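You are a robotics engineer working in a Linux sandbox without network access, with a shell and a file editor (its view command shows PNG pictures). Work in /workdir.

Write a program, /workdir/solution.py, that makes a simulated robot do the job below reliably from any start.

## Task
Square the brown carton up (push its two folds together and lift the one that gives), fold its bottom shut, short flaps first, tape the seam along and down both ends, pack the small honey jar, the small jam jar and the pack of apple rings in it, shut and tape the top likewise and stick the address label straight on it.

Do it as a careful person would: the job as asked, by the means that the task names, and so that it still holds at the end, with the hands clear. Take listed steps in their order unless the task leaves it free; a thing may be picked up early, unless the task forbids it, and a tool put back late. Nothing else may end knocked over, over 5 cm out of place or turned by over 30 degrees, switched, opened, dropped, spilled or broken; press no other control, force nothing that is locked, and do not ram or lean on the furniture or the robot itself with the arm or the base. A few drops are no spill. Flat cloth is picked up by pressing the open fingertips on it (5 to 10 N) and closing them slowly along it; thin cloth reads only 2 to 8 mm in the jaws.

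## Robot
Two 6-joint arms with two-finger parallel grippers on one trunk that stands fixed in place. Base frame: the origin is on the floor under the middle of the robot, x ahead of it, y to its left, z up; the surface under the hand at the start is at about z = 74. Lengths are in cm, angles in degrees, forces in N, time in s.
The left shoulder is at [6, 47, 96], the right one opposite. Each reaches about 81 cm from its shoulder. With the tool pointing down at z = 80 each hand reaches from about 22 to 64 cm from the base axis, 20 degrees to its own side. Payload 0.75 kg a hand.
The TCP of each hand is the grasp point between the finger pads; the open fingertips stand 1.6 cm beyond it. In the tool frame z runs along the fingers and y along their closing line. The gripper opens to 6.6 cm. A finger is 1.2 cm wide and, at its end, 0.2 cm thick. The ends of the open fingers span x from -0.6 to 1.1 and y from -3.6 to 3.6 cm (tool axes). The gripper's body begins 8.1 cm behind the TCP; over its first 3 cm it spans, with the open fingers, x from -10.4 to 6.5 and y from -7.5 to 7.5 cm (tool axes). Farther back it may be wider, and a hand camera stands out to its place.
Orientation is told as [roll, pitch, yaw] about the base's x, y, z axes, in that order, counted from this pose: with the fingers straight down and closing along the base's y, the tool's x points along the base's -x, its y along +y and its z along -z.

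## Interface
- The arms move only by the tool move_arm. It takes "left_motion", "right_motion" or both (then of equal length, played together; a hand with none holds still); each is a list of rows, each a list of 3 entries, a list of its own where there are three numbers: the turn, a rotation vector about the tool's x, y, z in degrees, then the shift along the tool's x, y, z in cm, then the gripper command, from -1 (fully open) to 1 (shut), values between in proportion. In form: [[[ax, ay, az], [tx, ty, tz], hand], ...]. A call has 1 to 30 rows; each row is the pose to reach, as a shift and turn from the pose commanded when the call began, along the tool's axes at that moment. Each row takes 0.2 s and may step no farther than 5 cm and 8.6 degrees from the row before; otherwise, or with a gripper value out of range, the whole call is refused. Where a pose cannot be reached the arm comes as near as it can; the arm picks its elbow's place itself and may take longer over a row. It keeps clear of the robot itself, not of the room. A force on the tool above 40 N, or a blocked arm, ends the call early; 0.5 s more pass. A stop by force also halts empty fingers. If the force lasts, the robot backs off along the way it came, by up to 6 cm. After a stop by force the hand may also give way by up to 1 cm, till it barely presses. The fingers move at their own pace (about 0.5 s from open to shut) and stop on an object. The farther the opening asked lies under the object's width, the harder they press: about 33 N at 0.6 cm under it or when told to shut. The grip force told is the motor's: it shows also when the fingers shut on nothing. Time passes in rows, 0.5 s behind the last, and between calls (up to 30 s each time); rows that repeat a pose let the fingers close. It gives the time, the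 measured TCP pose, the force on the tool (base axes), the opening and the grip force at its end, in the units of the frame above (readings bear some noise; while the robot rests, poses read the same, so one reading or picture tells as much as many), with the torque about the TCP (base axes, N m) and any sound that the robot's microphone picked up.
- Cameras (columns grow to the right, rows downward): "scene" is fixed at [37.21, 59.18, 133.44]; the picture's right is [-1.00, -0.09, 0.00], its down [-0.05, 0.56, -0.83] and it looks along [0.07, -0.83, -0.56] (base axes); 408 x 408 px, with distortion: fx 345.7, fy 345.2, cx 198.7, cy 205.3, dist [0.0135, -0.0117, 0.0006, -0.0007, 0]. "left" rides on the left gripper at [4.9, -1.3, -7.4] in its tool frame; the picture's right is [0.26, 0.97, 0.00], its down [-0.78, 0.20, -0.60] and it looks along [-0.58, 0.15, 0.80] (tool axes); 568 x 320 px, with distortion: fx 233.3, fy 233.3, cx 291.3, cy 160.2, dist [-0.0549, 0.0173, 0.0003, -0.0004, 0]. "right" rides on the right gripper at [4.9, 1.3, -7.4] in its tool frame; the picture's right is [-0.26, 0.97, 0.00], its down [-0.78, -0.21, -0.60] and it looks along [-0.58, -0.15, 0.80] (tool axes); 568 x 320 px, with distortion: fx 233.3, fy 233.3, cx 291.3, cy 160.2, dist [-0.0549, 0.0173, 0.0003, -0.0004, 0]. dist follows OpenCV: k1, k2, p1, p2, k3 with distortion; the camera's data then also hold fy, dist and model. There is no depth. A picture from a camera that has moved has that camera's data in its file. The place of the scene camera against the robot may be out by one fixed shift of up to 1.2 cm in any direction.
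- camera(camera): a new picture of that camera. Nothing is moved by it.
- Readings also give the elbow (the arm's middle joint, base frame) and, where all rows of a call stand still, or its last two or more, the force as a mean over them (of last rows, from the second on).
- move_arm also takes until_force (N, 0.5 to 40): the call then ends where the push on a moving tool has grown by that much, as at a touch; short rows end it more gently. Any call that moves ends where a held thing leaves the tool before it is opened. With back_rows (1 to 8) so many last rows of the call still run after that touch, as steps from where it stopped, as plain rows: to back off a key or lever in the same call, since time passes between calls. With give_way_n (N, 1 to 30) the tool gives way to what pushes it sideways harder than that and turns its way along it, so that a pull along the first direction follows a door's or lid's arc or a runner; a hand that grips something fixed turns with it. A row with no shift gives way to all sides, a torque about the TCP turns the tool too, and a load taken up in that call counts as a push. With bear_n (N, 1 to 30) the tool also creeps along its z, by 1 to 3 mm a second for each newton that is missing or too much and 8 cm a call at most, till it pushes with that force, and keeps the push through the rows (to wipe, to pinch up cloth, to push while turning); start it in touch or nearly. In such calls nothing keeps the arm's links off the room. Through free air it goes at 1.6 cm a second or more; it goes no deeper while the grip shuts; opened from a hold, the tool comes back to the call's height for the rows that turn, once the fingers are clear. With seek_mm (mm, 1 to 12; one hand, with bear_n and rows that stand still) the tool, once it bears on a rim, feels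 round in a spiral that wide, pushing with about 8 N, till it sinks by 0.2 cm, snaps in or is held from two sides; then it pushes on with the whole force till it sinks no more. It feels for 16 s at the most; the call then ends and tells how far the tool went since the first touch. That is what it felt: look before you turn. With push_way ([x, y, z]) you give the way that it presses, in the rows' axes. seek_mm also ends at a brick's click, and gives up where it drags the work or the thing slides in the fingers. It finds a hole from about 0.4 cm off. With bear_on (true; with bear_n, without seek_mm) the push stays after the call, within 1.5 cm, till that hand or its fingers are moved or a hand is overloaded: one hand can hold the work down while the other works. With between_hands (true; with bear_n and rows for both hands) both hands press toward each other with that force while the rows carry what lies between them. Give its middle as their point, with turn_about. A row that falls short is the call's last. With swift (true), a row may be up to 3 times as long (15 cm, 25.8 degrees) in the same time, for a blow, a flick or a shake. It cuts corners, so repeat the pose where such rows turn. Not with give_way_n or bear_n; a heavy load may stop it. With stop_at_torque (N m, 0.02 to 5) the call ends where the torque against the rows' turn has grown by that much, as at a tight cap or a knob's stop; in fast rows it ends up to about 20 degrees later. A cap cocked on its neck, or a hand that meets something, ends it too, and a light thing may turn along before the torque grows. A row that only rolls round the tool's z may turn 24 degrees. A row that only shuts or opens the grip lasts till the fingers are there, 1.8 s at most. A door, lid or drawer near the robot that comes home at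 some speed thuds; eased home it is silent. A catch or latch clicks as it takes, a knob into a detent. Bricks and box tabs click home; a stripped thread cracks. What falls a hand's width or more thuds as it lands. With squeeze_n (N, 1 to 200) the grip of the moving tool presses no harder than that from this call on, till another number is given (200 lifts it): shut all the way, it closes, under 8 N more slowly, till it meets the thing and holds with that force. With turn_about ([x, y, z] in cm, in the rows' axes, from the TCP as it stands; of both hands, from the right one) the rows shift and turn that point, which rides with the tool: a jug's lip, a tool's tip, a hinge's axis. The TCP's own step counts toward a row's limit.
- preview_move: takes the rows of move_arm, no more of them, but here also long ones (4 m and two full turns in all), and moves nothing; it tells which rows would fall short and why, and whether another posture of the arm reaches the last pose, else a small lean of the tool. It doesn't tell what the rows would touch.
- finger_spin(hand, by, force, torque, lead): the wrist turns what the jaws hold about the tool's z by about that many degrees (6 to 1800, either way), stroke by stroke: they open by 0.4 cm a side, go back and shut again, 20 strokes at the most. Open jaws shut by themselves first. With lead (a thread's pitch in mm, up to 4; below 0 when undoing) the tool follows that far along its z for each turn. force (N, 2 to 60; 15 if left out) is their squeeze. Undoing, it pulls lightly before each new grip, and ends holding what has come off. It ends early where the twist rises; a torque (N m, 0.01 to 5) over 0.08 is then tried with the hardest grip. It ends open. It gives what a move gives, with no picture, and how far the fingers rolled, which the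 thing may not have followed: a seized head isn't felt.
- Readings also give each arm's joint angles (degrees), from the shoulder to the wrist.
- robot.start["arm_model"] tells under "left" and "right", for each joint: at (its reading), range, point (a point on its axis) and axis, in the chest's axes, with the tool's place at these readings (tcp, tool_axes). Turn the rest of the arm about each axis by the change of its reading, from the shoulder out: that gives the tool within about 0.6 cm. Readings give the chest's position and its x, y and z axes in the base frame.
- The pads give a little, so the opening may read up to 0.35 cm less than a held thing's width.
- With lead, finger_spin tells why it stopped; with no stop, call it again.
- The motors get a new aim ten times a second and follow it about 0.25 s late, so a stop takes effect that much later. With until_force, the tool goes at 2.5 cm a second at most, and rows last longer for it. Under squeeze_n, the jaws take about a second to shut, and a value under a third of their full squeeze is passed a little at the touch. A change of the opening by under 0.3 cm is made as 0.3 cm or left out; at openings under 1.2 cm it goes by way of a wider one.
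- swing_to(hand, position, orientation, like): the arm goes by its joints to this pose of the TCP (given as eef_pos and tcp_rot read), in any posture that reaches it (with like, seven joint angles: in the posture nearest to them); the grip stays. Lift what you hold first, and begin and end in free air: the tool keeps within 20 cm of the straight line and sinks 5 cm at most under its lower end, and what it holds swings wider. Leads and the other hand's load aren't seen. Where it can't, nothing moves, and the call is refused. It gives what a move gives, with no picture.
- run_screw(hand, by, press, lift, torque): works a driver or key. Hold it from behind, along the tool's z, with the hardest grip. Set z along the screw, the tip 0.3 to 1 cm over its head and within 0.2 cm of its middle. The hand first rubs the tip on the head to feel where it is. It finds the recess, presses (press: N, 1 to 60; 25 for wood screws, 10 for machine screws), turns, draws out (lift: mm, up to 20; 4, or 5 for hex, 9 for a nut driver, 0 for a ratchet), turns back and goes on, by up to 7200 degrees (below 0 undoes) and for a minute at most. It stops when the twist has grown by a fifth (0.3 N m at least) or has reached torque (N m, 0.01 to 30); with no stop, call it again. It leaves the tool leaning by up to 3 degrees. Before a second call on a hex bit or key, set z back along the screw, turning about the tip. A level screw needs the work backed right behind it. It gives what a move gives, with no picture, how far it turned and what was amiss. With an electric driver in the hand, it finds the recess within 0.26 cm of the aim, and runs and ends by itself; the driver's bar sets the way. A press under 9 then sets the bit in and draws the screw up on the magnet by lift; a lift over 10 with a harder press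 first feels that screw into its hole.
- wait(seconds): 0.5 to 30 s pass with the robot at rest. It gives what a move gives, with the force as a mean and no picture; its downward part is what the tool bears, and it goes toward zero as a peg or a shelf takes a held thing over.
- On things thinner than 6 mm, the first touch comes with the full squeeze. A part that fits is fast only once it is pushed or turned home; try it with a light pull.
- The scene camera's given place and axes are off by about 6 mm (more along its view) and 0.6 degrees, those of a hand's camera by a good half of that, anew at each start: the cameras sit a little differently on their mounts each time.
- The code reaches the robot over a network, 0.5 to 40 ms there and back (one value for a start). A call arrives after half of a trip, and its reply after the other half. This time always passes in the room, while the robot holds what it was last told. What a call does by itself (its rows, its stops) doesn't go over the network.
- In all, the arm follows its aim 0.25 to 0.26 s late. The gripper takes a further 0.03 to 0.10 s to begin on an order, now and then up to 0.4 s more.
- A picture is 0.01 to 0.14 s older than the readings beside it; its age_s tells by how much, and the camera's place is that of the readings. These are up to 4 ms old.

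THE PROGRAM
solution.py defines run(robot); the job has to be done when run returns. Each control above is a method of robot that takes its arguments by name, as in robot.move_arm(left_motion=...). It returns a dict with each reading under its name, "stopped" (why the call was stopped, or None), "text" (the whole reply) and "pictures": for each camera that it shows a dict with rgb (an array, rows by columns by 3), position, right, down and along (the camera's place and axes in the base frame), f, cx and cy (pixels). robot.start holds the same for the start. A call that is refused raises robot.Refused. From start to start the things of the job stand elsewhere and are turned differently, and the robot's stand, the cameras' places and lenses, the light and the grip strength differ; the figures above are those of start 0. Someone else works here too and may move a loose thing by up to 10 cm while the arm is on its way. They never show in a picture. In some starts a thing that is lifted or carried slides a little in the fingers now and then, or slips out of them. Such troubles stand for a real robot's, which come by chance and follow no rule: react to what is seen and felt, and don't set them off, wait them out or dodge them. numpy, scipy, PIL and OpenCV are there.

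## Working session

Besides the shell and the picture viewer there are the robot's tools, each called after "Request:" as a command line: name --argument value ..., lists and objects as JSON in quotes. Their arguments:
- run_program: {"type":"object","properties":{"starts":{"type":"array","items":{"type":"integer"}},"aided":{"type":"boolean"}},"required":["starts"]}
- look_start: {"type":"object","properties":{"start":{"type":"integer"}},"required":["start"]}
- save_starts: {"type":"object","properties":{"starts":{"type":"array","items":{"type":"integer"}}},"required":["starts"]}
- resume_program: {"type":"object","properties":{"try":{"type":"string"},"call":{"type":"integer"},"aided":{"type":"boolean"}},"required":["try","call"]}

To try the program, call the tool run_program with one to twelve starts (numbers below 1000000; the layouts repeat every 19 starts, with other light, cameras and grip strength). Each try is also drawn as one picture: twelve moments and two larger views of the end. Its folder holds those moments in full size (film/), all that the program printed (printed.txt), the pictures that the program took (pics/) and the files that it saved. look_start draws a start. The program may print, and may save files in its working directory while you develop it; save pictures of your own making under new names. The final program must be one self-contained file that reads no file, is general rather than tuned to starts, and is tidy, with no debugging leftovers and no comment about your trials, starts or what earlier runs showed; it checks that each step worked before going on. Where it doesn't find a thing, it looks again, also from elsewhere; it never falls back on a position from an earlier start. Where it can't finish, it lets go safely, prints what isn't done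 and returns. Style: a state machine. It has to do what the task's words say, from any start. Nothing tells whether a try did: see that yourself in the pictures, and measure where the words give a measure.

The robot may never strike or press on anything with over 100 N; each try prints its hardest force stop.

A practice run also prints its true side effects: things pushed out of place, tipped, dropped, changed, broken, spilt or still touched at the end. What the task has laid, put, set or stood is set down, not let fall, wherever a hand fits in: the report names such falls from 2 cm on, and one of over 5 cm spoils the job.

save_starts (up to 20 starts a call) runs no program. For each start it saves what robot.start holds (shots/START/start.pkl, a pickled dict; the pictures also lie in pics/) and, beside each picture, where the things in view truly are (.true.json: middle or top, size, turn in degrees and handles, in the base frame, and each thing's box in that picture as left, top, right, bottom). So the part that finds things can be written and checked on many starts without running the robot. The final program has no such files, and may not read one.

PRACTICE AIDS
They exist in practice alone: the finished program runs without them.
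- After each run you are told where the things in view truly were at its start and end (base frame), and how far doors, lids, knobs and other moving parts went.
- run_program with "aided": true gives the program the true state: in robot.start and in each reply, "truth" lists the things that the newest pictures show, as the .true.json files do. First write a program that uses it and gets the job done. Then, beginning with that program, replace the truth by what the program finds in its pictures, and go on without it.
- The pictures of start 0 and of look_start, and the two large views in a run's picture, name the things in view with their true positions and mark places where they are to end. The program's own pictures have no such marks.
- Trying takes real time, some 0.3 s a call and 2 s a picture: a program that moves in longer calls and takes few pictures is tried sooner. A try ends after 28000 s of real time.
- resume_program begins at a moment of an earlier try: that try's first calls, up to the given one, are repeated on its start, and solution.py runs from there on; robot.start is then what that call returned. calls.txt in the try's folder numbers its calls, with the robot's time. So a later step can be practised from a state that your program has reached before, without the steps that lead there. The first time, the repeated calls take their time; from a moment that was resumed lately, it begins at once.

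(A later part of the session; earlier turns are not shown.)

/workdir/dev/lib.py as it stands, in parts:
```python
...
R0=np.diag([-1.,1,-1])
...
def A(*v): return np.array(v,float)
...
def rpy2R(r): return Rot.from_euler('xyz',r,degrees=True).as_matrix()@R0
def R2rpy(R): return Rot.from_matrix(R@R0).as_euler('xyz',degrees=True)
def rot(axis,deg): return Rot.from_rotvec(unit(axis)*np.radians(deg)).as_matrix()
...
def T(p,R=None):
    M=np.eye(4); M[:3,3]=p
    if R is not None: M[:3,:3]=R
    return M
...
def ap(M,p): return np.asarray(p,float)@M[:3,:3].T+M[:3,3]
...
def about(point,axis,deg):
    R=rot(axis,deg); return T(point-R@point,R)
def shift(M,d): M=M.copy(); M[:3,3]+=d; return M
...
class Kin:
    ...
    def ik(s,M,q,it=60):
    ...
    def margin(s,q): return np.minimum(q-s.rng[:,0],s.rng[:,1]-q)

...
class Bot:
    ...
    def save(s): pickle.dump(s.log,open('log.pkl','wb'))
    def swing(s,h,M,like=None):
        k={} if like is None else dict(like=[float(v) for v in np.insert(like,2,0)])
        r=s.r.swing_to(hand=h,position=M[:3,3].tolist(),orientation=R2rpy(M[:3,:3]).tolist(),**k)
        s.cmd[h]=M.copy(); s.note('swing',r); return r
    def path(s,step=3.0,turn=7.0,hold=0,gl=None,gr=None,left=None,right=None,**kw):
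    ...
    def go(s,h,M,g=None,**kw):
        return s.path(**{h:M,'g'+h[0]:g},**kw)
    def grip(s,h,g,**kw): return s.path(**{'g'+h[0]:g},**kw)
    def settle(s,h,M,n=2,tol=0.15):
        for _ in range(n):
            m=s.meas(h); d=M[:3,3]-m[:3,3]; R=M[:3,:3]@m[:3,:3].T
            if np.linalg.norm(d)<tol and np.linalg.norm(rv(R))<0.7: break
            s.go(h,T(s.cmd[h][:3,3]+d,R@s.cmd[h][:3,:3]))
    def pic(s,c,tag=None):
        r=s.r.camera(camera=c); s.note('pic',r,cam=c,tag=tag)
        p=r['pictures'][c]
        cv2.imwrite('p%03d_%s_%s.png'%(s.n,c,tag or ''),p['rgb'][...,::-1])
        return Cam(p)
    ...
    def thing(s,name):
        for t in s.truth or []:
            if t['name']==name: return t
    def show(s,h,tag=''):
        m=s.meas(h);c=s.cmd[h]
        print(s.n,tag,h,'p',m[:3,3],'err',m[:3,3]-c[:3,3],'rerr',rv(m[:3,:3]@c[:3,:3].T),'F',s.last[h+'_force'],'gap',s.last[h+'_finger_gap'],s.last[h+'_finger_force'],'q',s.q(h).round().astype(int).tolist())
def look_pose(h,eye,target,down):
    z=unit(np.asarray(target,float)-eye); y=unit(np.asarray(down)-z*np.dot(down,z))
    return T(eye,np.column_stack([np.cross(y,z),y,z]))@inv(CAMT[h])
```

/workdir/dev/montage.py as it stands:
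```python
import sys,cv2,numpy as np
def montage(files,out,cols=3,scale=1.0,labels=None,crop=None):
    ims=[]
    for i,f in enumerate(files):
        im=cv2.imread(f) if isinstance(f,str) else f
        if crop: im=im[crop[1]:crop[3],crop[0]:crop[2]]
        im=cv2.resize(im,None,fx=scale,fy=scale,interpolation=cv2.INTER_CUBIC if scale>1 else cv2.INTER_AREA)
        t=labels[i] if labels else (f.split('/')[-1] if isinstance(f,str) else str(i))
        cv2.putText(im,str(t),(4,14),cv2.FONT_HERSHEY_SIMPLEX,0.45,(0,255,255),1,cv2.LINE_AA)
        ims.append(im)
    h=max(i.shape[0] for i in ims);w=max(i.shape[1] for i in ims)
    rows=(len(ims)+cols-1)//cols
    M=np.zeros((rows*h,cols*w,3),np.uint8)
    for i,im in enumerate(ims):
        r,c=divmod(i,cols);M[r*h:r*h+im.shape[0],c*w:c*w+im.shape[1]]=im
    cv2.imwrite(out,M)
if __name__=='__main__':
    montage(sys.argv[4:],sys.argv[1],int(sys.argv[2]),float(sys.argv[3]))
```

View /workdir/view/a.png

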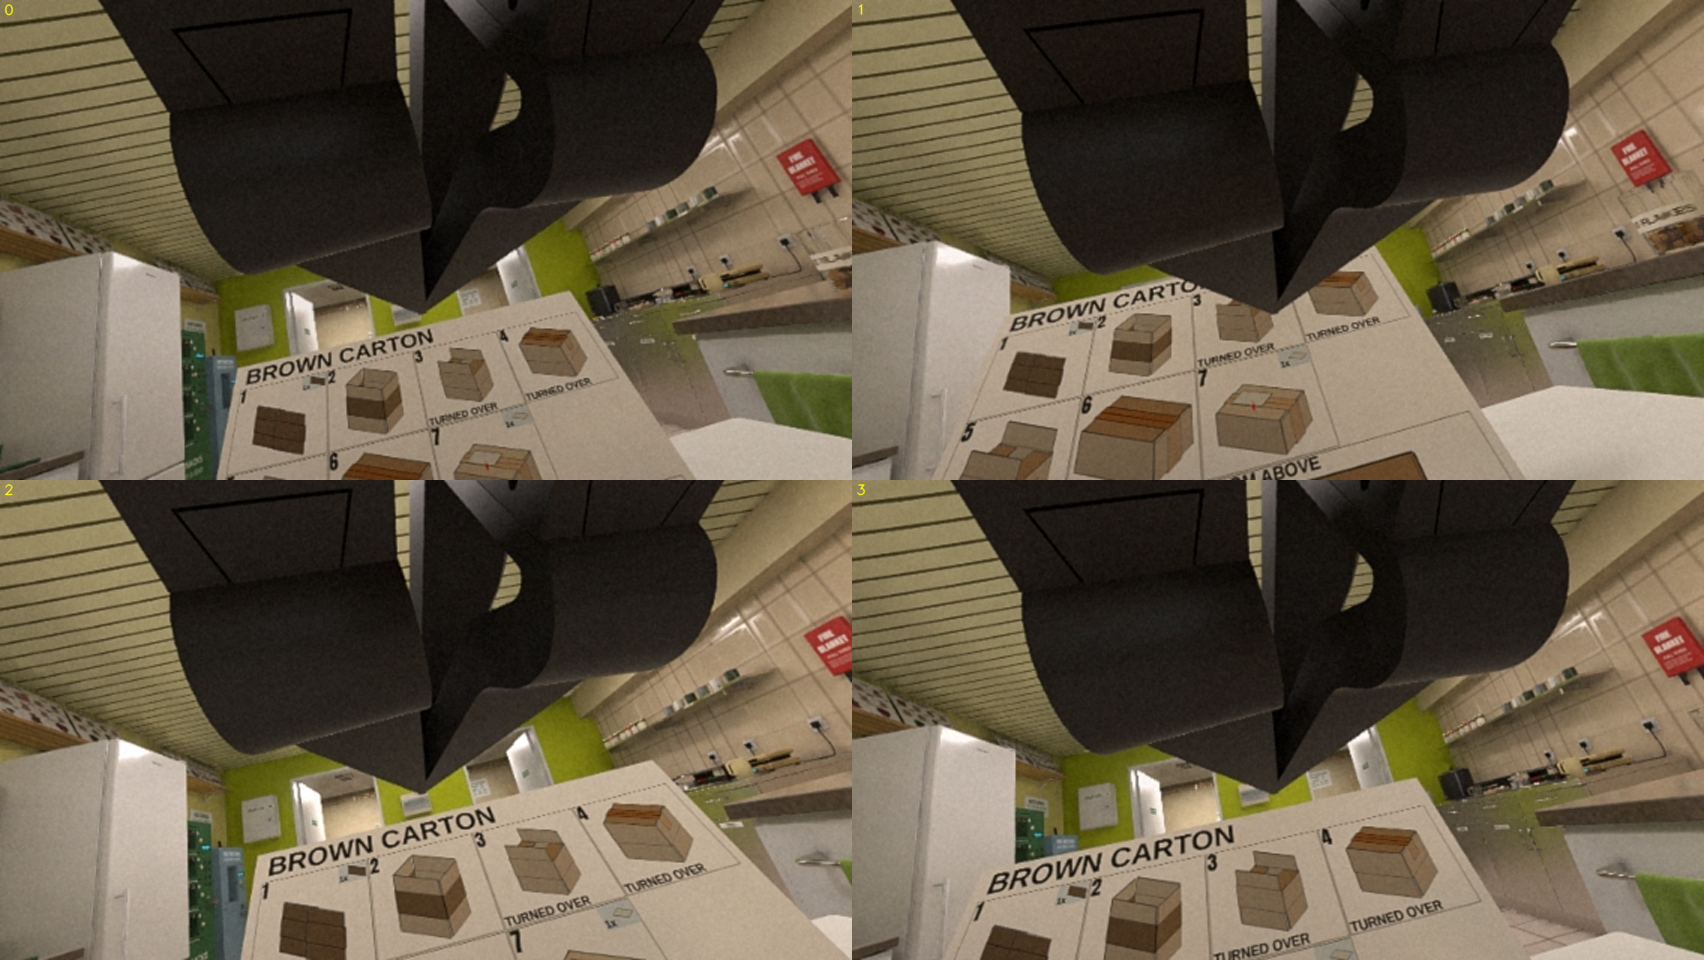

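```bash
cd /workdir; cat > solution.py <<'E'
import sys; sys.path.insert(0,'/workdir/dev')
from lib import *
def run(robot):
    b=Bot(robot)
    try: main(b)
    finally: b.save()
def main(b):
    b.go('right',T([40,-47,100],rpy2R([0,20,0])))
    b.pic('right','gun')
    g=b.thing('red tape gun'); print(g)
    for p,r in [([38,-48,90],[0,35,0]),([45,-40,88],[0,0,-70]),([45,-58,88],[0,0,70])]:
        M=T(p,rpy2R(r)); b.go('right',M); b.show('right'); b.pic('right','gun')
    H=np.array(g['handles'][0])
    M=T(H,rpy2R([0,0,g['yaw']]))
    b.go('right',shift(M,A(0,0,8))); b.settle('right',shift(M,A(0,0,8)));b.show('right'); b.pic('right','pre')
    b.go('right',shift(b.cmd['right'],A(0,0,-8)));b.show('right'); b.pic('right','at')
    b.grip('right',1); b.show('right'); b.pic('right','grip')
    b.go('right',shift(M,A(0,0,15)),step=1.5); b.show('right'); b.pic('right','up'); print(b.thing('red tape gun'))
    b.go('right',T([36,-20,95],rpy2R([0,0,40])),step=2); b.show('right'); b.pic('scene','up'); print(b.thing('red tape gun'))
    b.go('left',T([45,12,97],rpy2R([0,-45,-80]))); b.show('left'); b.pic('left','up')
    b.go('left',T([52,8,96],rpy2R([0,-50,-90]))); b.show('left'); b.pic('left','up')
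    b.go('right',T([36,-16,95],rot(Z,30)@rot(X,-80)@R0),step=2); b.show('right'); b.pic('left','up'); b.pic('scene','up'); print(b.thing('red tape gun'))
    b.go('right',T([36,-16,95],rot(Z,30)@rot(X,60)@R0),step=2); b.show('right'); b.pic('left','up'); b.pic('scene','up'); print(b.thing('red tape gun'))
E
cat > dev/show.py <<'E'
import sys,glob,os;sys.path.insert(0,'/workdir/dev')
from montage import *
def lastrun(): return sorted(glob.glob('/workdir/runs/*'),key=os.path.getmtime)[-1]
if __name__=='__main__':
    # show.py run|- cols scale [pattern...]
    r=sys.argv[1]; r=lastrun() if r=='-' else glob.glob('/workdir/runs/%s_*'%r)[0]
    pats=sys.argv[4:] or ['']
    fs=[]
    for p in pats: fs+=sorted(glob.glob(r+'/p*%s*.png'%p))
    fs=sorted(set(f for f in fs if os.path.basename(f)[1].isdigit()))
    print(r,len(fs)); montage(fs,'/workdir/view/a.png',int(sys.argv[2]),float(sys.argv[3]))
E
```

```text
(no output)
```

Request:
run_program --starts '[0]' --aided true

```text
start 0: the program ran to its end; ended at 37 s after 30 calls; force stops 0; side effects: parcel gun is still touched; parcel gun does not stay where it was left; picture: runs/004_start0/film.png
truly, at the start (base frame, cm): brown carton middle [49.7, -12.4, 74.2], turned -120.0 degrees; small honey jar middle [46.4, 12.6, 78.2], turned -84.0 degrees; brown carton inside top [46.1, -10.3, 81.3], turned -120.0 degrees; small jam jar middle [39.1, 11.8, 78.2], turned -84.0 degrees; pack of apple rings middle [31.8, 11.1, 78.3], turned -84.0 degrees; address label middle [58.0, 11.1, 81.5], turned -87.0 degrees; brown carton back bottom flap middle [35.5, -20.3, 75.1], turned to 0.0 degrees (shut 90.0, open 0.0); brown carton front bottom flap middle [42.5, -8.2, 74.2], turned to 0.0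 degrees (shut 90.0, open 0.0); brown carton back wall middle [42.8, -24.5, 75.1], turned to 178.0 degrees (shut 90.0, open 0.0); brown carton left bottom flap middle [44.3, -5.8, 74.8], turned to 0.0 degrees (shut 90.0, open 0.0); farm goods board middle [39.1, 11.8, 74.4], turned -84.0 degrees; brown carton left wall middle [51.2, -9.8, 74.8], turned to 2.0 degrees (shut 90.0, open 0.0); brown carton back top flap middle [50.0, -28.7, 75.1], turned to 0.0 degrees (shut 90.0, open 0.0); brown carton front top flap middle [57.0, -16.6, 74.2], turned to 0.0 degrees (shut 90.0, open 0.0); brown carton left top flap middle [58.2, -13.8, 74.8], turned to 0.0 degrees (shut 90.0, open 0.0)
truly, at the end (base frame, cm): brown carton middle [48.0, -0.4, 74.2], turned -134.0 degrees; small honey jar middle [43.7, 19.1, 78.2], turned -64.0 degrees; brown carton inside top [45.0, 2.6, 81.3], turned -134.0 degrees; small jam jar middle [37.2, 15.8, 78.2], turned -63.0 degrees; pack of apple rings middle [30.6, 12.5, 78.3], turned -63.0 degrees; address label middle [58.0, 11.1, 81.5], turned -87.0 degrees; red tape gun middle [36.2, -6.2, 91.7], turned 81.0 degrees; brown carton back wall middle [38.2, -10.4, 75.1], turned to 178.0 degrees (shut 90.0, open 0.0); brown carton right wall middle [36.1, -12.6, 74.4], turned to 2.0 degrees (shut 90.0, open 0.0); label feeder middle [61.5, 11.3, 77.7], turned -87.0 degrees; brown carton back top flap middle [44.2, -16.3, 75.0], turned to 0.5 degrees (shut 90.0, open 0.0); brown carton left wall middle [50.1, 1.8, 74.8], turned to 2.0 degrees (shut 90.0, open 0.0); brown carton left bottom flap middle [44.4, 7.4, 74.8], turned to 0.0 degrees (shut 90.0, open 0.0); brown carton back bottom flap middle [32.2, -4.5, 75.1], turned to 0.0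 degrees (shut 90.0, open 0.0); brown carton front bottom flap middle [42.0, 5.5, 74.2], turned to 0.2 degrees (shut 90.0, open 0.0); brown carton left top flap middle [55.8, -3.8, 74.8], turned to 0.4 degrees (shut 90.0, open 0.0)
truly, parts that move: brown carton back bottom flap turns from 90 (shut) to 0 (open) degrees: 0 at the start, 0 to 0 on the way, 0 at the end; brown carton front bottom flap turns from 90 (shut) to 0 (open) degrees: 0 at the start, 0 to 0.2 on the way, 0.2 at the end; brown carton back wall turns from 90 (shut) to 0 (open) degrees: 178 at the start, 178 to 178 on the way, 178 at the end; brown carton left bottom flap turns from 90 (shut) to 0 (open) degrees: 0 at the start, 0 to 0 on the way, 0 at the end; brown carton left wall turns from 90 (shut) to 0 (open) degrees: 2 at the start, 2 to 2 on the way, 2 at the end; brown carton back top flap turns from 90 (shut) to 0 (open) degrees: 0 at the start, 0 to 0.5 on the way, 0.5 at the end; brown carton front top flap turns from 90 (shut) to 0 (open) degrees: 0 at the start, 0 to 0 on the way, 0 at the end; brown carton left top flap turns from 90 (shut) to 0 (open) degrees: 0 at the start, 0 to 0.4 on the way, 0.4 at the end
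9], 'size': [30.7, 12.5, 5.8], 'yaw': 5.0, 'tilt': 0, 'foot_top_z': [74.0, 79.8], 'handles': [[34.6, -50.5, 76.9]]}
3  right p [ 38.23 -47.75  90.55] err [0.23 0.25 0.55] rerr [ 0.99 -1.   -0.18] F [1.5, -0.4, 2.8] gap 6.6 0.1 q [-1, 23, 96, 0, 96, -2]
5  right p [ 44.82 -39.89  87.09] err [-0.18  0.11 -0.91] rerr [0.81 1.57 0.31] F [9.8, 0.9, -1.3] gap 6.6 0.1 q [10, 17, 105, 1, 60, 79]
7  right p [ 44.73 -57.4   87.92] err [-0.27  0.6  -0.08] rerr [ 1.01 -0.16 -0.2 ] F [-6.7, 2.5, 1.7] gap 6.6 0.0 q [-16, 17, 104, 1, 60, -86]
11  right p [ 34.57 -50.6   84.93] err [ 0.03  0.33 -0.53] rerr [1.12 0.9  0.09] F [3.1, -1.6, -3.6] gap 6.6 0.1 q [-7, 2, 132, 0, 46, -12]
13  right p [ 35.   -50.59  77.87] err [0.46 0.34 0.41] rerr [ 0.85 -0.62 -0.  ] F [1.9, -1.0, 4.5] gap 6.6 0.1 q [-7, 14, 134, -1, 30, -11]
15  right p [ 35.   -50.57  77.78] err [0.46 0.36 0.32] rerr [ 0.85 -0.62 -0.  ] F [3.0, -1.7, 7.2] gap 2.17 33.0 q [-7, 15, 134, -1, 29, -11]
17  right p [ 34.15 -50.29  90.68] err [-0.45  0.21 -1.22] rerr [0.82 2.08 0.28] F [0.6, 0.0, -9.8] gap 2.18 32.7 q [-7, -5, 126, 1, 60, -13]
{'name': 'red tape gun', 'centre': [41.4, -47.6, 84.7], 'size': [30.7, 12.5, 5.8], 'yaw': 9.0, 'tilt': 34, 'foot_top_z': [73.6, 95.7], 'handles': [[34.0, -50.5, 89.9]]}
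19  right p [ 35.9  -20.46  94.9 ] err [-0.1  -0.46 -0.1 ] rerr [-0.13  0.15 -0.4 ] F [-6.9, -6.4, -3.2] gap 2.17 32.8 q [42, 11, 97, 0, 72, 2]
{'name': 'red tape gun', 'centre': [38.9, -13.9, 87.6], 'size': [30.7, 12.5, 5.8], 'yaw': 43.0, 'tilt': 45, 'foot_top_z': [74.7, 100.5], 'handles': [[35.2, -19.7, 94.2]]}
21  left p [44.75 12.03 97.15] err [-0.25  0.03  0.15] rerr [ 0.02 -0.14  0.14] F [-7.7, 3.7, -1.9] gap 6.6 0.2 q [30, 17, 96, 49, 46, -78]
23  left p [51.66  7.99 95.89] err [-0.34 -0.01 -0.11] rerr [-0.1   0.26  0.09] F [-9.2, 4.9, -1.1] gap 6.6 0.0 q [27, 36, 69, 52, 59, -84]
25  right p [ 36.04 -16.24  94.74] err [ 0.04 -0.24 -0.26] rerr [ 0.23  2.21 -0.22] F [-3.8, -11.2, -2.6] gap 2.17 33.5 q [67, 45, 73, -60, 116, 37]
{'name': 'red tape gun', 'centre': [43.6, -19.5, 89.4], 'size': [30.7, 12.5, 5.8], 'yaw': -20.0, 'tilt': 86, 'foot_top_z': [79.2, 99.7], 'handles': [[35.4, -16.8, 93.6]]}
28  right p [ 36.02 -16.1   94.99] err [ 0.02 -0.1  -0.01] rerr [-1.23 -0.48  0.1 ] F [1.5, 0.6, -0.5] gap 2.17 33.4 q [23, 22, 101, 60, 79, -32]
{'name': 'red tape gun', 'centre': [36.2, -6.2, 91.7], 'size': [30.7, 12.5, 5.8], 'yaw': 81.0, 'tilt': 69, 'foot_top_z': [79.0, 104.4], 'handles': [[35.4, -15.3, 94.2]]}
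```

```bash
cd /workdir; python3 dev/show.py - 3 1
```

```text
/workdir/runs/004_start0 15
```

View /workdir/view/a.png

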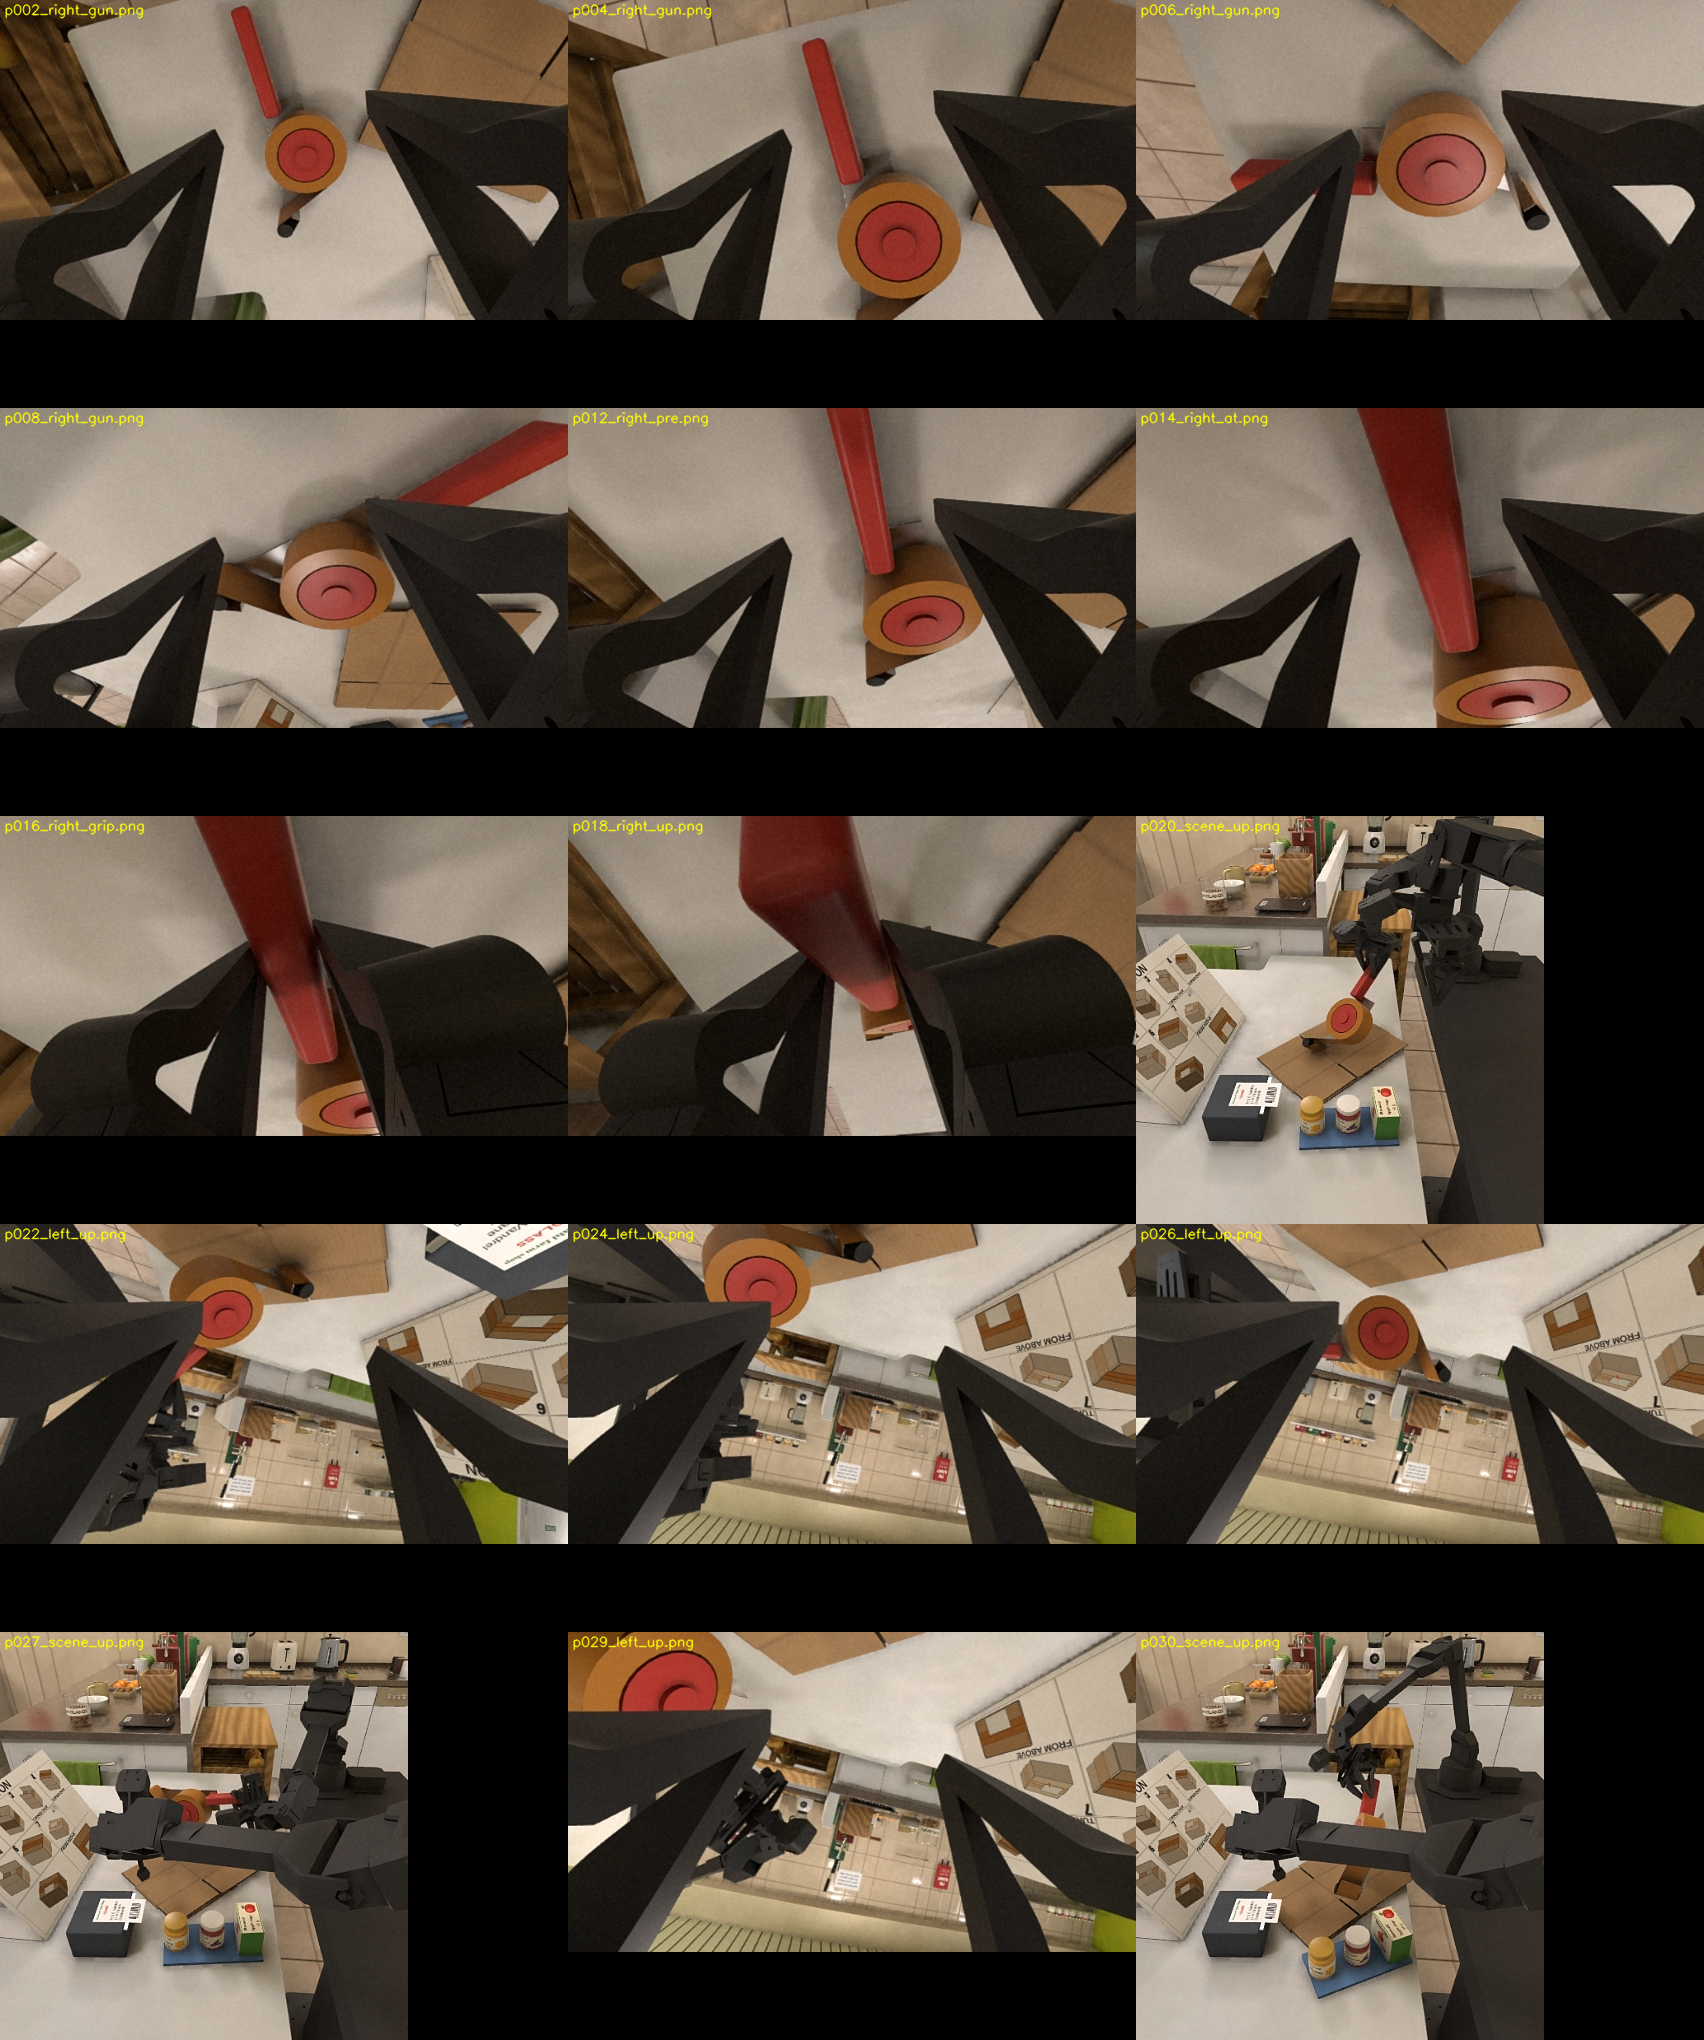

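```bash
cd /workdir; cat >> dev/lib.py <<'E'
def body_points():
    pts=[[0,0,1.6],[0,3.6,1.6],[0,-3.6,1.6]]
    for x in(-10.4,6.5):
        for y in(-7.5,7.5):
            for z in(-8.1,-11.1): pts.append([x,y,z])
    pts+= [[0,0,-20]]
    return np.array(pts,float)
def best_ik(k,M,seed=None):
    best=None
    seeds=[seed] if seed is not None else []
    seeds+=[[20,20,90,a,b_,c] for a,b_ in((0,70),(90,60),(-90,60),(0,-40)) for c in(-100,0,100)]
    for sd in seeds:
        q,e=k.ik(M,sd); q[[0,3,5]]=(q[[0,3,5]]+180)%360-180
        if e<0.1:
            m=k.margin(q).min()
            if best is None or m>best[0]+5: best=(m,q)
    return best
E
python3 - <<'E'
import sys; sys.path.insert(0,'/workdir/dev')
from lib import *
k=Kin(pickle.load(open('shots/0/start.pkl','rb'))['arm_model']['right'])
tgt=A(57,-49,77)
for az in range(0,360,45):
  for el in (25,45,80):
    d=A(np.cos(np.radians(az))*np.cos(np.radians(el)),np.sin(np.radians(az))*np.cos(np.radians(el)),np.sin(np.radians(el)))
    eye=tgt+d*14
    for nm,down in(('inv',Z),('up',-Z)):
        M=look_pose('right',eye,tgt,down)
        M=about(eye,M[:3,1],0)@M
        r=best_ik(k,M)
        zmin=ap(M,body_points())[:,2].min()
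        if r and r[0]>3 and zmin>76: print(az,el,nm,M[:3,3],R2rpy(M[:3,:3]),r[1].round(),round(zmin,1))
E
```

```text
0 45 inv [ 60.82 -48.99  80.3 ] [  -2.18   -7.97 -165.03] [ -2.  58.  46.  -0.  85. 163.] 78.6
0 80 inv [ 58.23 -48.99  81.9 ] [   7.29   25.79 -163.49] [ -3.  30. 100.   3.  24. 160.] 80.1
45 45 inv [ 59.69 -46.29  80.3 ] [  -2.18   -7.97 -120.03] [  3.  52.  56.  -6.  78. 124.] 78.6
45 80 inv [ 57.86 -48.12  81.9 ] [   7.29   25.79 -118.49] [-9. 34. 92. 33. 43. 88.] 80.1
90 25 inv [ 56.99 -44.28  78.8 ] [ -7.88 -27.23 -73.28] [ 13.  49.  71. -29.  70. 101.] 77.0
90 45 inv [ 56.99 -45.18  80.3 ] [ -2.18  -7.97 -75.03] [ 5. 43. 75. -9. 63. 85.] 78.6
90 80 inv [ 56.99 -47.77  81.9 ] [  7.29  25.79 -73.49] [-11.  44.  73.  28.  71.  53.] 80.1
90 80 up [ 57.01 -48.48  82.02] [ 15.16  44.76 111.12] [ 14.  50.  71. -46.  79. -73.] 78.9
135 25 inv [ 53.66 -45.67  78.8 ] [ -7.88 -27.23 -28.28] [ 11.  32. 104. -43.  35.  76.] 77.0
135 45 inv [ 54.29 -46.31  80.3 ] [ -2.18  -7.97 -30.03] [ 3. 34. 91. -8. 50. 39.] 78.6
135 80 inv [ 56.12 -48.14  81.9 ] [  7.29  25.79 -28.49] [-8. 56. 50. 16. 96. 21.] 80.1
135 80 up [ 56.64 -48.63  82.02] [ 15.16  44.76 156.12] [ 12.  33. 105. -75.  39. -77.] 78.9
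180 25 inv [ 52.28 -49.01  78.8 ] [ -7.88 -27.23  16.72] [ -3.  26. 116.   9.   9. -26.] 77.0
180 45 inv [ 53.18 -49.01  80.3 ] [-2.18 -7.97 14.97] [ -3.  31.  97.   0.  44. -18.] 78.6
180 80 inv [ 55.77 -49.01  81.9 ] [ 7.29 25.79 16.51] [ -2.  62.  38.  -1. 107. -17.] 80.1
180 80 up [ 56.48 -48.99  82.02] [  15.16   44.76 -158.88] [ -3.  26. 118. 168.  12.  -5.] 78.9
225 25 inv [ 53.67 -52.34  78.8 ] [ -7.88 -27.23  61.72] [ -16.   34.  102.   42.   38. -108.] 77.0
225 45 inv [ 54.31 -51.71  80.3 ] [-2.18 -7.97 59.97] [ -8.  35.  90.   8.  51. -73.] 78.6
225 80 inv [ 56.14 -49.88  81.9 ] [ 7.29 25.79 61.51] [  4.  55.  52. -17.  93. -54.] 80.1
225 80 up [ 56.63 -49.36  82.02] [  15.16   44.76 -113.88] [-17.  34. 103.  71.  43.  48.] 78.9
270 25 inv [ 57.01 -53.72  78.8 ] [ -7.88 -27.23 106.72] [ -18.   51.   67.   28.   73. -133.] 77.0
270 45 inv [ 57.01 -52.82  80.3 ] [ -2.18  -7.97 104.97] [ -10.   44.   73.    9.   65. -118.] 78.6
270 80 inv [ 57.01 -50.23  81.9 ] [  7.29  25.79 106.51] [  6.  43.  75. -29.  68. -86.] 80.1
270 80 up [ 56.99 -49.52  82.02] [ 15.16  44.76 -68.88] [-18.  52.  66.  44.  83.  43.] 78.9
315 45 inv [ 59.71 -51.69  80.3 ] [ -2.18  -7.97 149.97] [  -7.   53.   55.    5.   79. -158.] 78.6
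315 80 inv [ 57.88 -49.86  81.9 ] [  7.29  25.79 151.51] [   4.   34.   93.  -32.   40. -123.] 80.1
```

```bash
cd /workdir; cat > solution.py <<'E'
import sys; sys.path.insert(0,'/workdir/dev')
from lib import *
def run(robot):
    b=Bot(robot)
    try: main(b)
    finally: b.save()
def main(b):
    b.go('right',T([45,-47,95],rpy2R([0,20,0])),g=1)
    for p,r in [([58,-48.5,84],[0,35,0]),([58,-43,81],[0,0,-90]),([58,-44,78],[0,-20,-90]),([62,-44,80],[0,-5,-135]),([58,-55,80],[0,-10,90]),([42,-57,79],[0,-10,90]),([41,-43,82],[0,0,-70])]:
        M=T(p,rpy2R(r)); b.go('right',shift(b.cmd['right'],A(0,0,8))); b.swing('right',shift(M,A(0,0,8))); b.go('right',M); b.show('right'); b.pic('right','gun')
E
```

```text
(no output)
```

Request:
run_program --starts '[0]' --aided true

```text
start 0: the program crashed; ended at 4 s after 3 calls; force stops 0; side effects: none; picture: runs/005_start0/film.png
truly, at the start (base frame, cm): brown carton middle [49.7, -12.4, 74.2], turned -120.0 degrees; small honey jar middle [46.4, 12.6, 78.2], turned -84.0 degrees; brown carton inside top [46.1, -10.3, 81.3], turned -120.0 degrees; small jam jar middle [39.1, 11.8, 78.2], turned -84.0 degrees; pack of apple rings middle [31.8, 11.1, 78.3], turned -84.0 degrees; address label middle [58.0, 11.1, 81.5], turned -87.0 degrees; brown carton back bottom flap middle [35.5, -20.3, 75.1], turned to 0.0 degrees (shut 90.0, open 0.0); brown carton front bottom flap middle [42.5, -8.2, 74.2], turned to 0.0 degrees (shut 90.0, open 0.0); brown carton back wall middle [42.8, -24.5, 75.1], turned to 178.0 degrees (shut 90.0, open 0.0); brown carton left bottom flap middle [44.3, -5.8, 74.8], turned to 0.0 degrees (shut 90.0, open 0.0); farm goods board middle [39.1, 11.8, 74.4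], turned -84.0 degrees; brown carton left wall middle [51.2, -9.8, 74.8], turned to 2.0 degrees (shut 90.0, open 0.0); brown carton back top flap middle [50.0, -28.7, 75.1], turned to 0.0 degrees (shut 90.0, open 0.0); brown carton front top flap middle [57.0, -16.6, 74.2], turned to 0.0 degrees (shut 90.0, open 0.0); brown carton left top flap middle [58.2, -13.8, 74.8], turned to 0.0 degrees (shut 90.0, open 0.0)
truly, at the end (base frame, cm): brown carton middle [49.7, -12.4, 74.2], turned -120.0 degrees; small honey jar middle [46.4, 12.6, 78.2], turned -84.0 degrees; brown carton inside top [46.1, -10.3, 81.3], turned -120.0 degrees; small jam jar middle [39.1, 11.8, 78.2], turned -84.0 degrees; pack of apple rings middle [31.8, 11.1, 78.3], turned -84.0 degrees; address label middle [58.0, 11.1, 81.5], turned -87.0 degrees; red tape gun middle [43.8, -48.0, 76.9], turned 5.0 degrees; brown carton right top flap middle [48.2, -31.1, 74.4], turned to -0.0 degrees (shut 90.0, open 0.0); brown carton back top flap middle [50.0, -28.7, 75.1], turned to 0.0 degrees (shut 90.0, open 0.0); brown carton right wall middle [41.2, -27.1, 74.4], turned to 2.0 degrees (shut 90.0, open 0.0); brown carton back wall middle [42.8, -24.5, 75.1], turned to 178.0 degrees (shut 90.0, open 0.0); farm goods board middle [39.1, 11.8, 74.4], turned -84.0 degrees; brown carton back bottom flap middle [35.5, -20.3, 75.1], turned to 0.0 degrees (shut 90.0, open 0.0); brown carton left bottom flap middle [44.3, -5.8, 74.8], turned to 0.0 degrees (shut 90.0, open 0.0); brown carton front top flap middle [57.0, -16.6, 74.2], turned to 0.0 degrees (shut 90.0, open 0.0); brown carton front bottom flap middle [42.5, -8.2, 74.2], turned to 0.0 degrees (shut 90.0, open 0.0)
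truly, parts that move: brown carton back bottom flap turns from 90 (shut) to 0 (open) degrees: 0 at the start, 0 to 0 on the way, 0 at the end; brown carton front bottom flap turns from 90 (shut) to 0 (open) degrees: 0 at the start, 0 to 0 on the way, 0 at the end; brown carton back wall turns from 90 (shut) to 0 (open) degrees: 178 at the start, 178 to 178 on the way, 178 at the end; brown carton left bottom flap turns from 90 (shut) to 0 (open) degrees: 0 at the start, 0 to 0 on the way, 0 at the end; brown carton left wall turns from 90 (shut) to 0 (open) degrees: 2 at the start, 2 to 2 on the way, 2 at the end; brown carton back top flap turns from 90 (shut) to 0 (open) degrees: 0 at the start, 0 to 0 on the way, 0 at the end; brown carton front top flap turns from 90 (shut) to 0 (open) degrees: 0 at the start, 0 to 0 on the way, 0 at the end; brown carton left top flap turns from 90 (shut) to 0 (open) degrees: 0 at the start, 0 to 0 on the way, 0 at the end
Traceback (most recent call last):
  File "solution.py", line 5, in run
    try: main(b)
         ~~~~^^^
  File "solution.py", line 10, in main
    M=T(p,rpy2R(r)); b.go('right',shift(b.cmd['right'],A(0,0,8))); b.swing('right',shift(M,A(0,0,8))); b.go('right',M); b.show('right'); b.pic('right','gun')
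                                                                   ~~~~~~~^^^^^^^^^^^^^^^^^^^^^^^^^^^
  File "/workdir/dev/lib.py", line 102, in swing
    r=s.r.swing_to(hand=h,position=M[:3,3].tolist(),orientation=R2rpy(M[:3,:3]).tolist(),**k)
Refused: it found no way there; nothing moved
```

```bash
cd /workdir; python3 - <<'E'
import sys,glob;sys.path.insert(0,'dev')
from show import *
fs=sorted(glob.glob(lastrun()+'/p0*.png'))
montage([cv2.rotate(cv2.imread(f)[:170,110:460],cv2.ROTATE_180) for f in fs],'view/a.png',2,2.3)
E
```

```text
Traceback (most recent call last):
  File "<stdin>", line 4, in <module>
  File "/workdir/dev/montage.py", line 11, in montage
    h=max(i.shape[0] for i in ims);w=max(i.shape[1] for i in ims)
ValueError: max() iterable argument is empty
```

View /workdir/view/a.png

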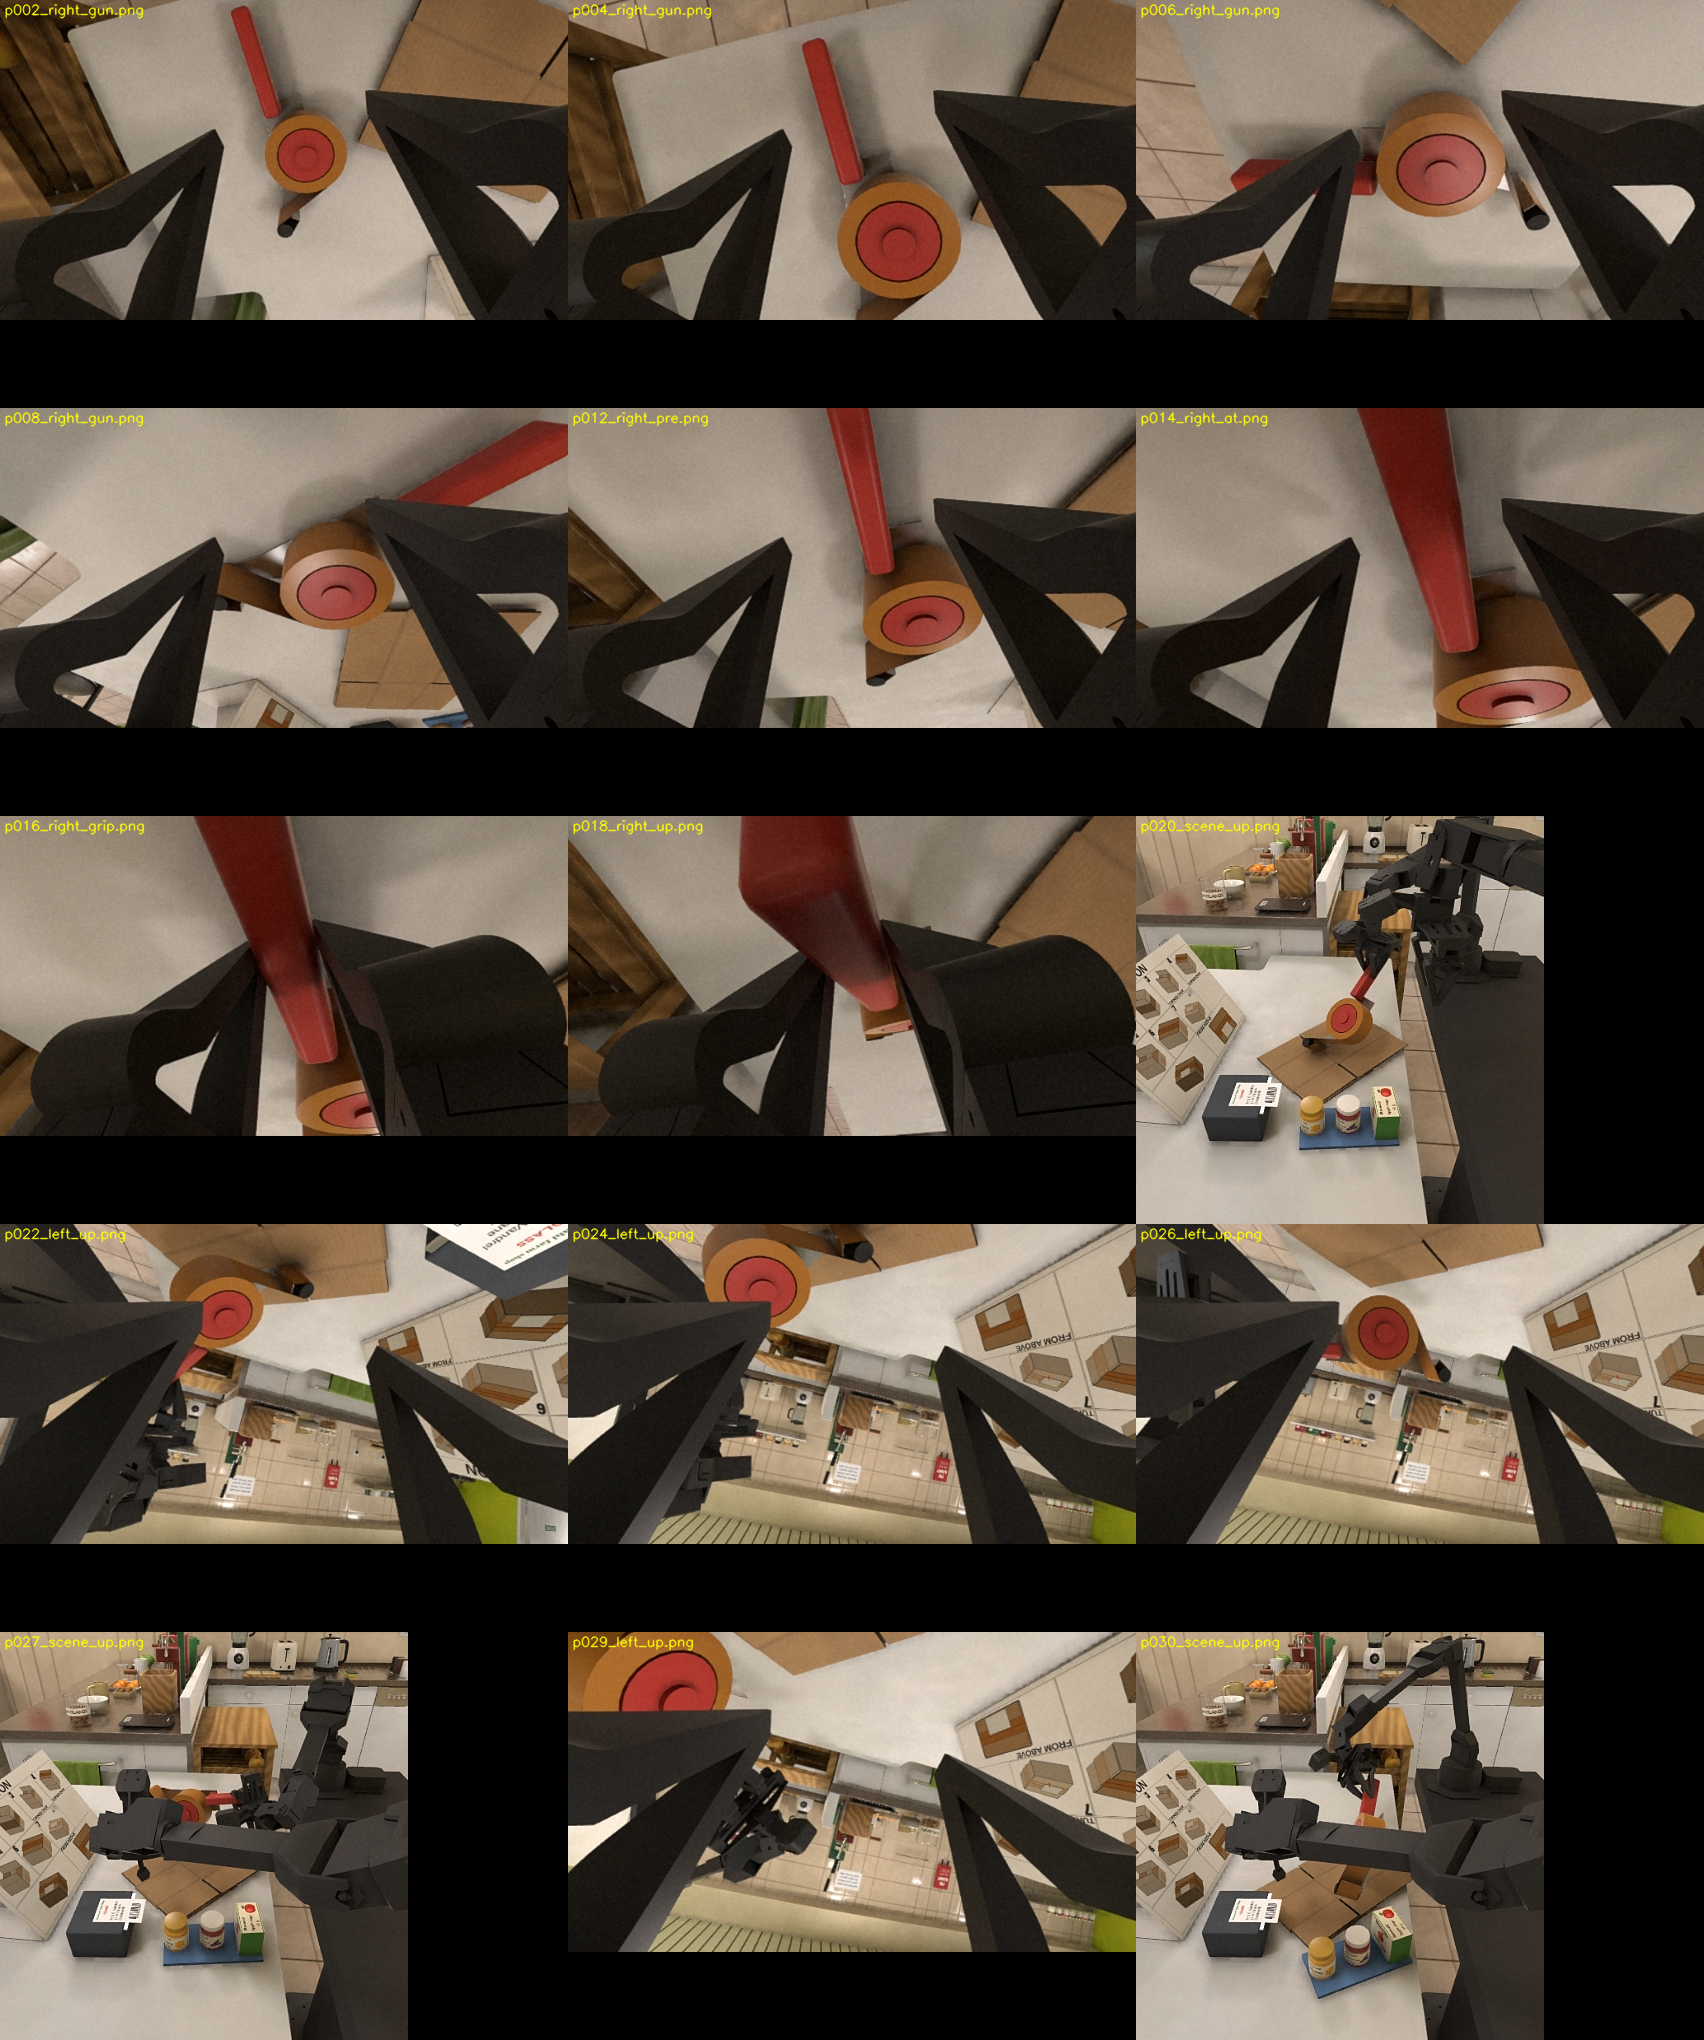

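```bash
cd /workdir; cat > solution.py <<'E'
import sys; sys.path.insert(0,'/workdir/dev')
from lib import *
def run(robot):
    b=Bot(robot)
    try: main(b)
    finally: b.save()
def main(b):
    b.go('right',T([45,-47,92],rpy2R([0,20,0])),g=1)
    for p,r in [([54,-48.5,84],[0,25,0]),([58,-43,81],[0,0,-90]),([58,-44,78],[0,-20,-90]),([60,-44,80],[0,-5,-135]),([58,-55,80],[0,-10,90]),([42,-57,79],[0,-10,90]),([41,-43,82],[0,0,-70])]:
        M=T(p,rpy2R(r))
        if not best_ik(b.kin['right'],shift(M,A(0,0,6))): print('no',p); continue
        b.go('right',shift(b.cmd['right'],A(0,0,6))); b.go('right',shift(M,A(0,0,6))); b.go('right',M); b.show('right'); b.pic('right','gun')
E
```

```text
(no output)
```

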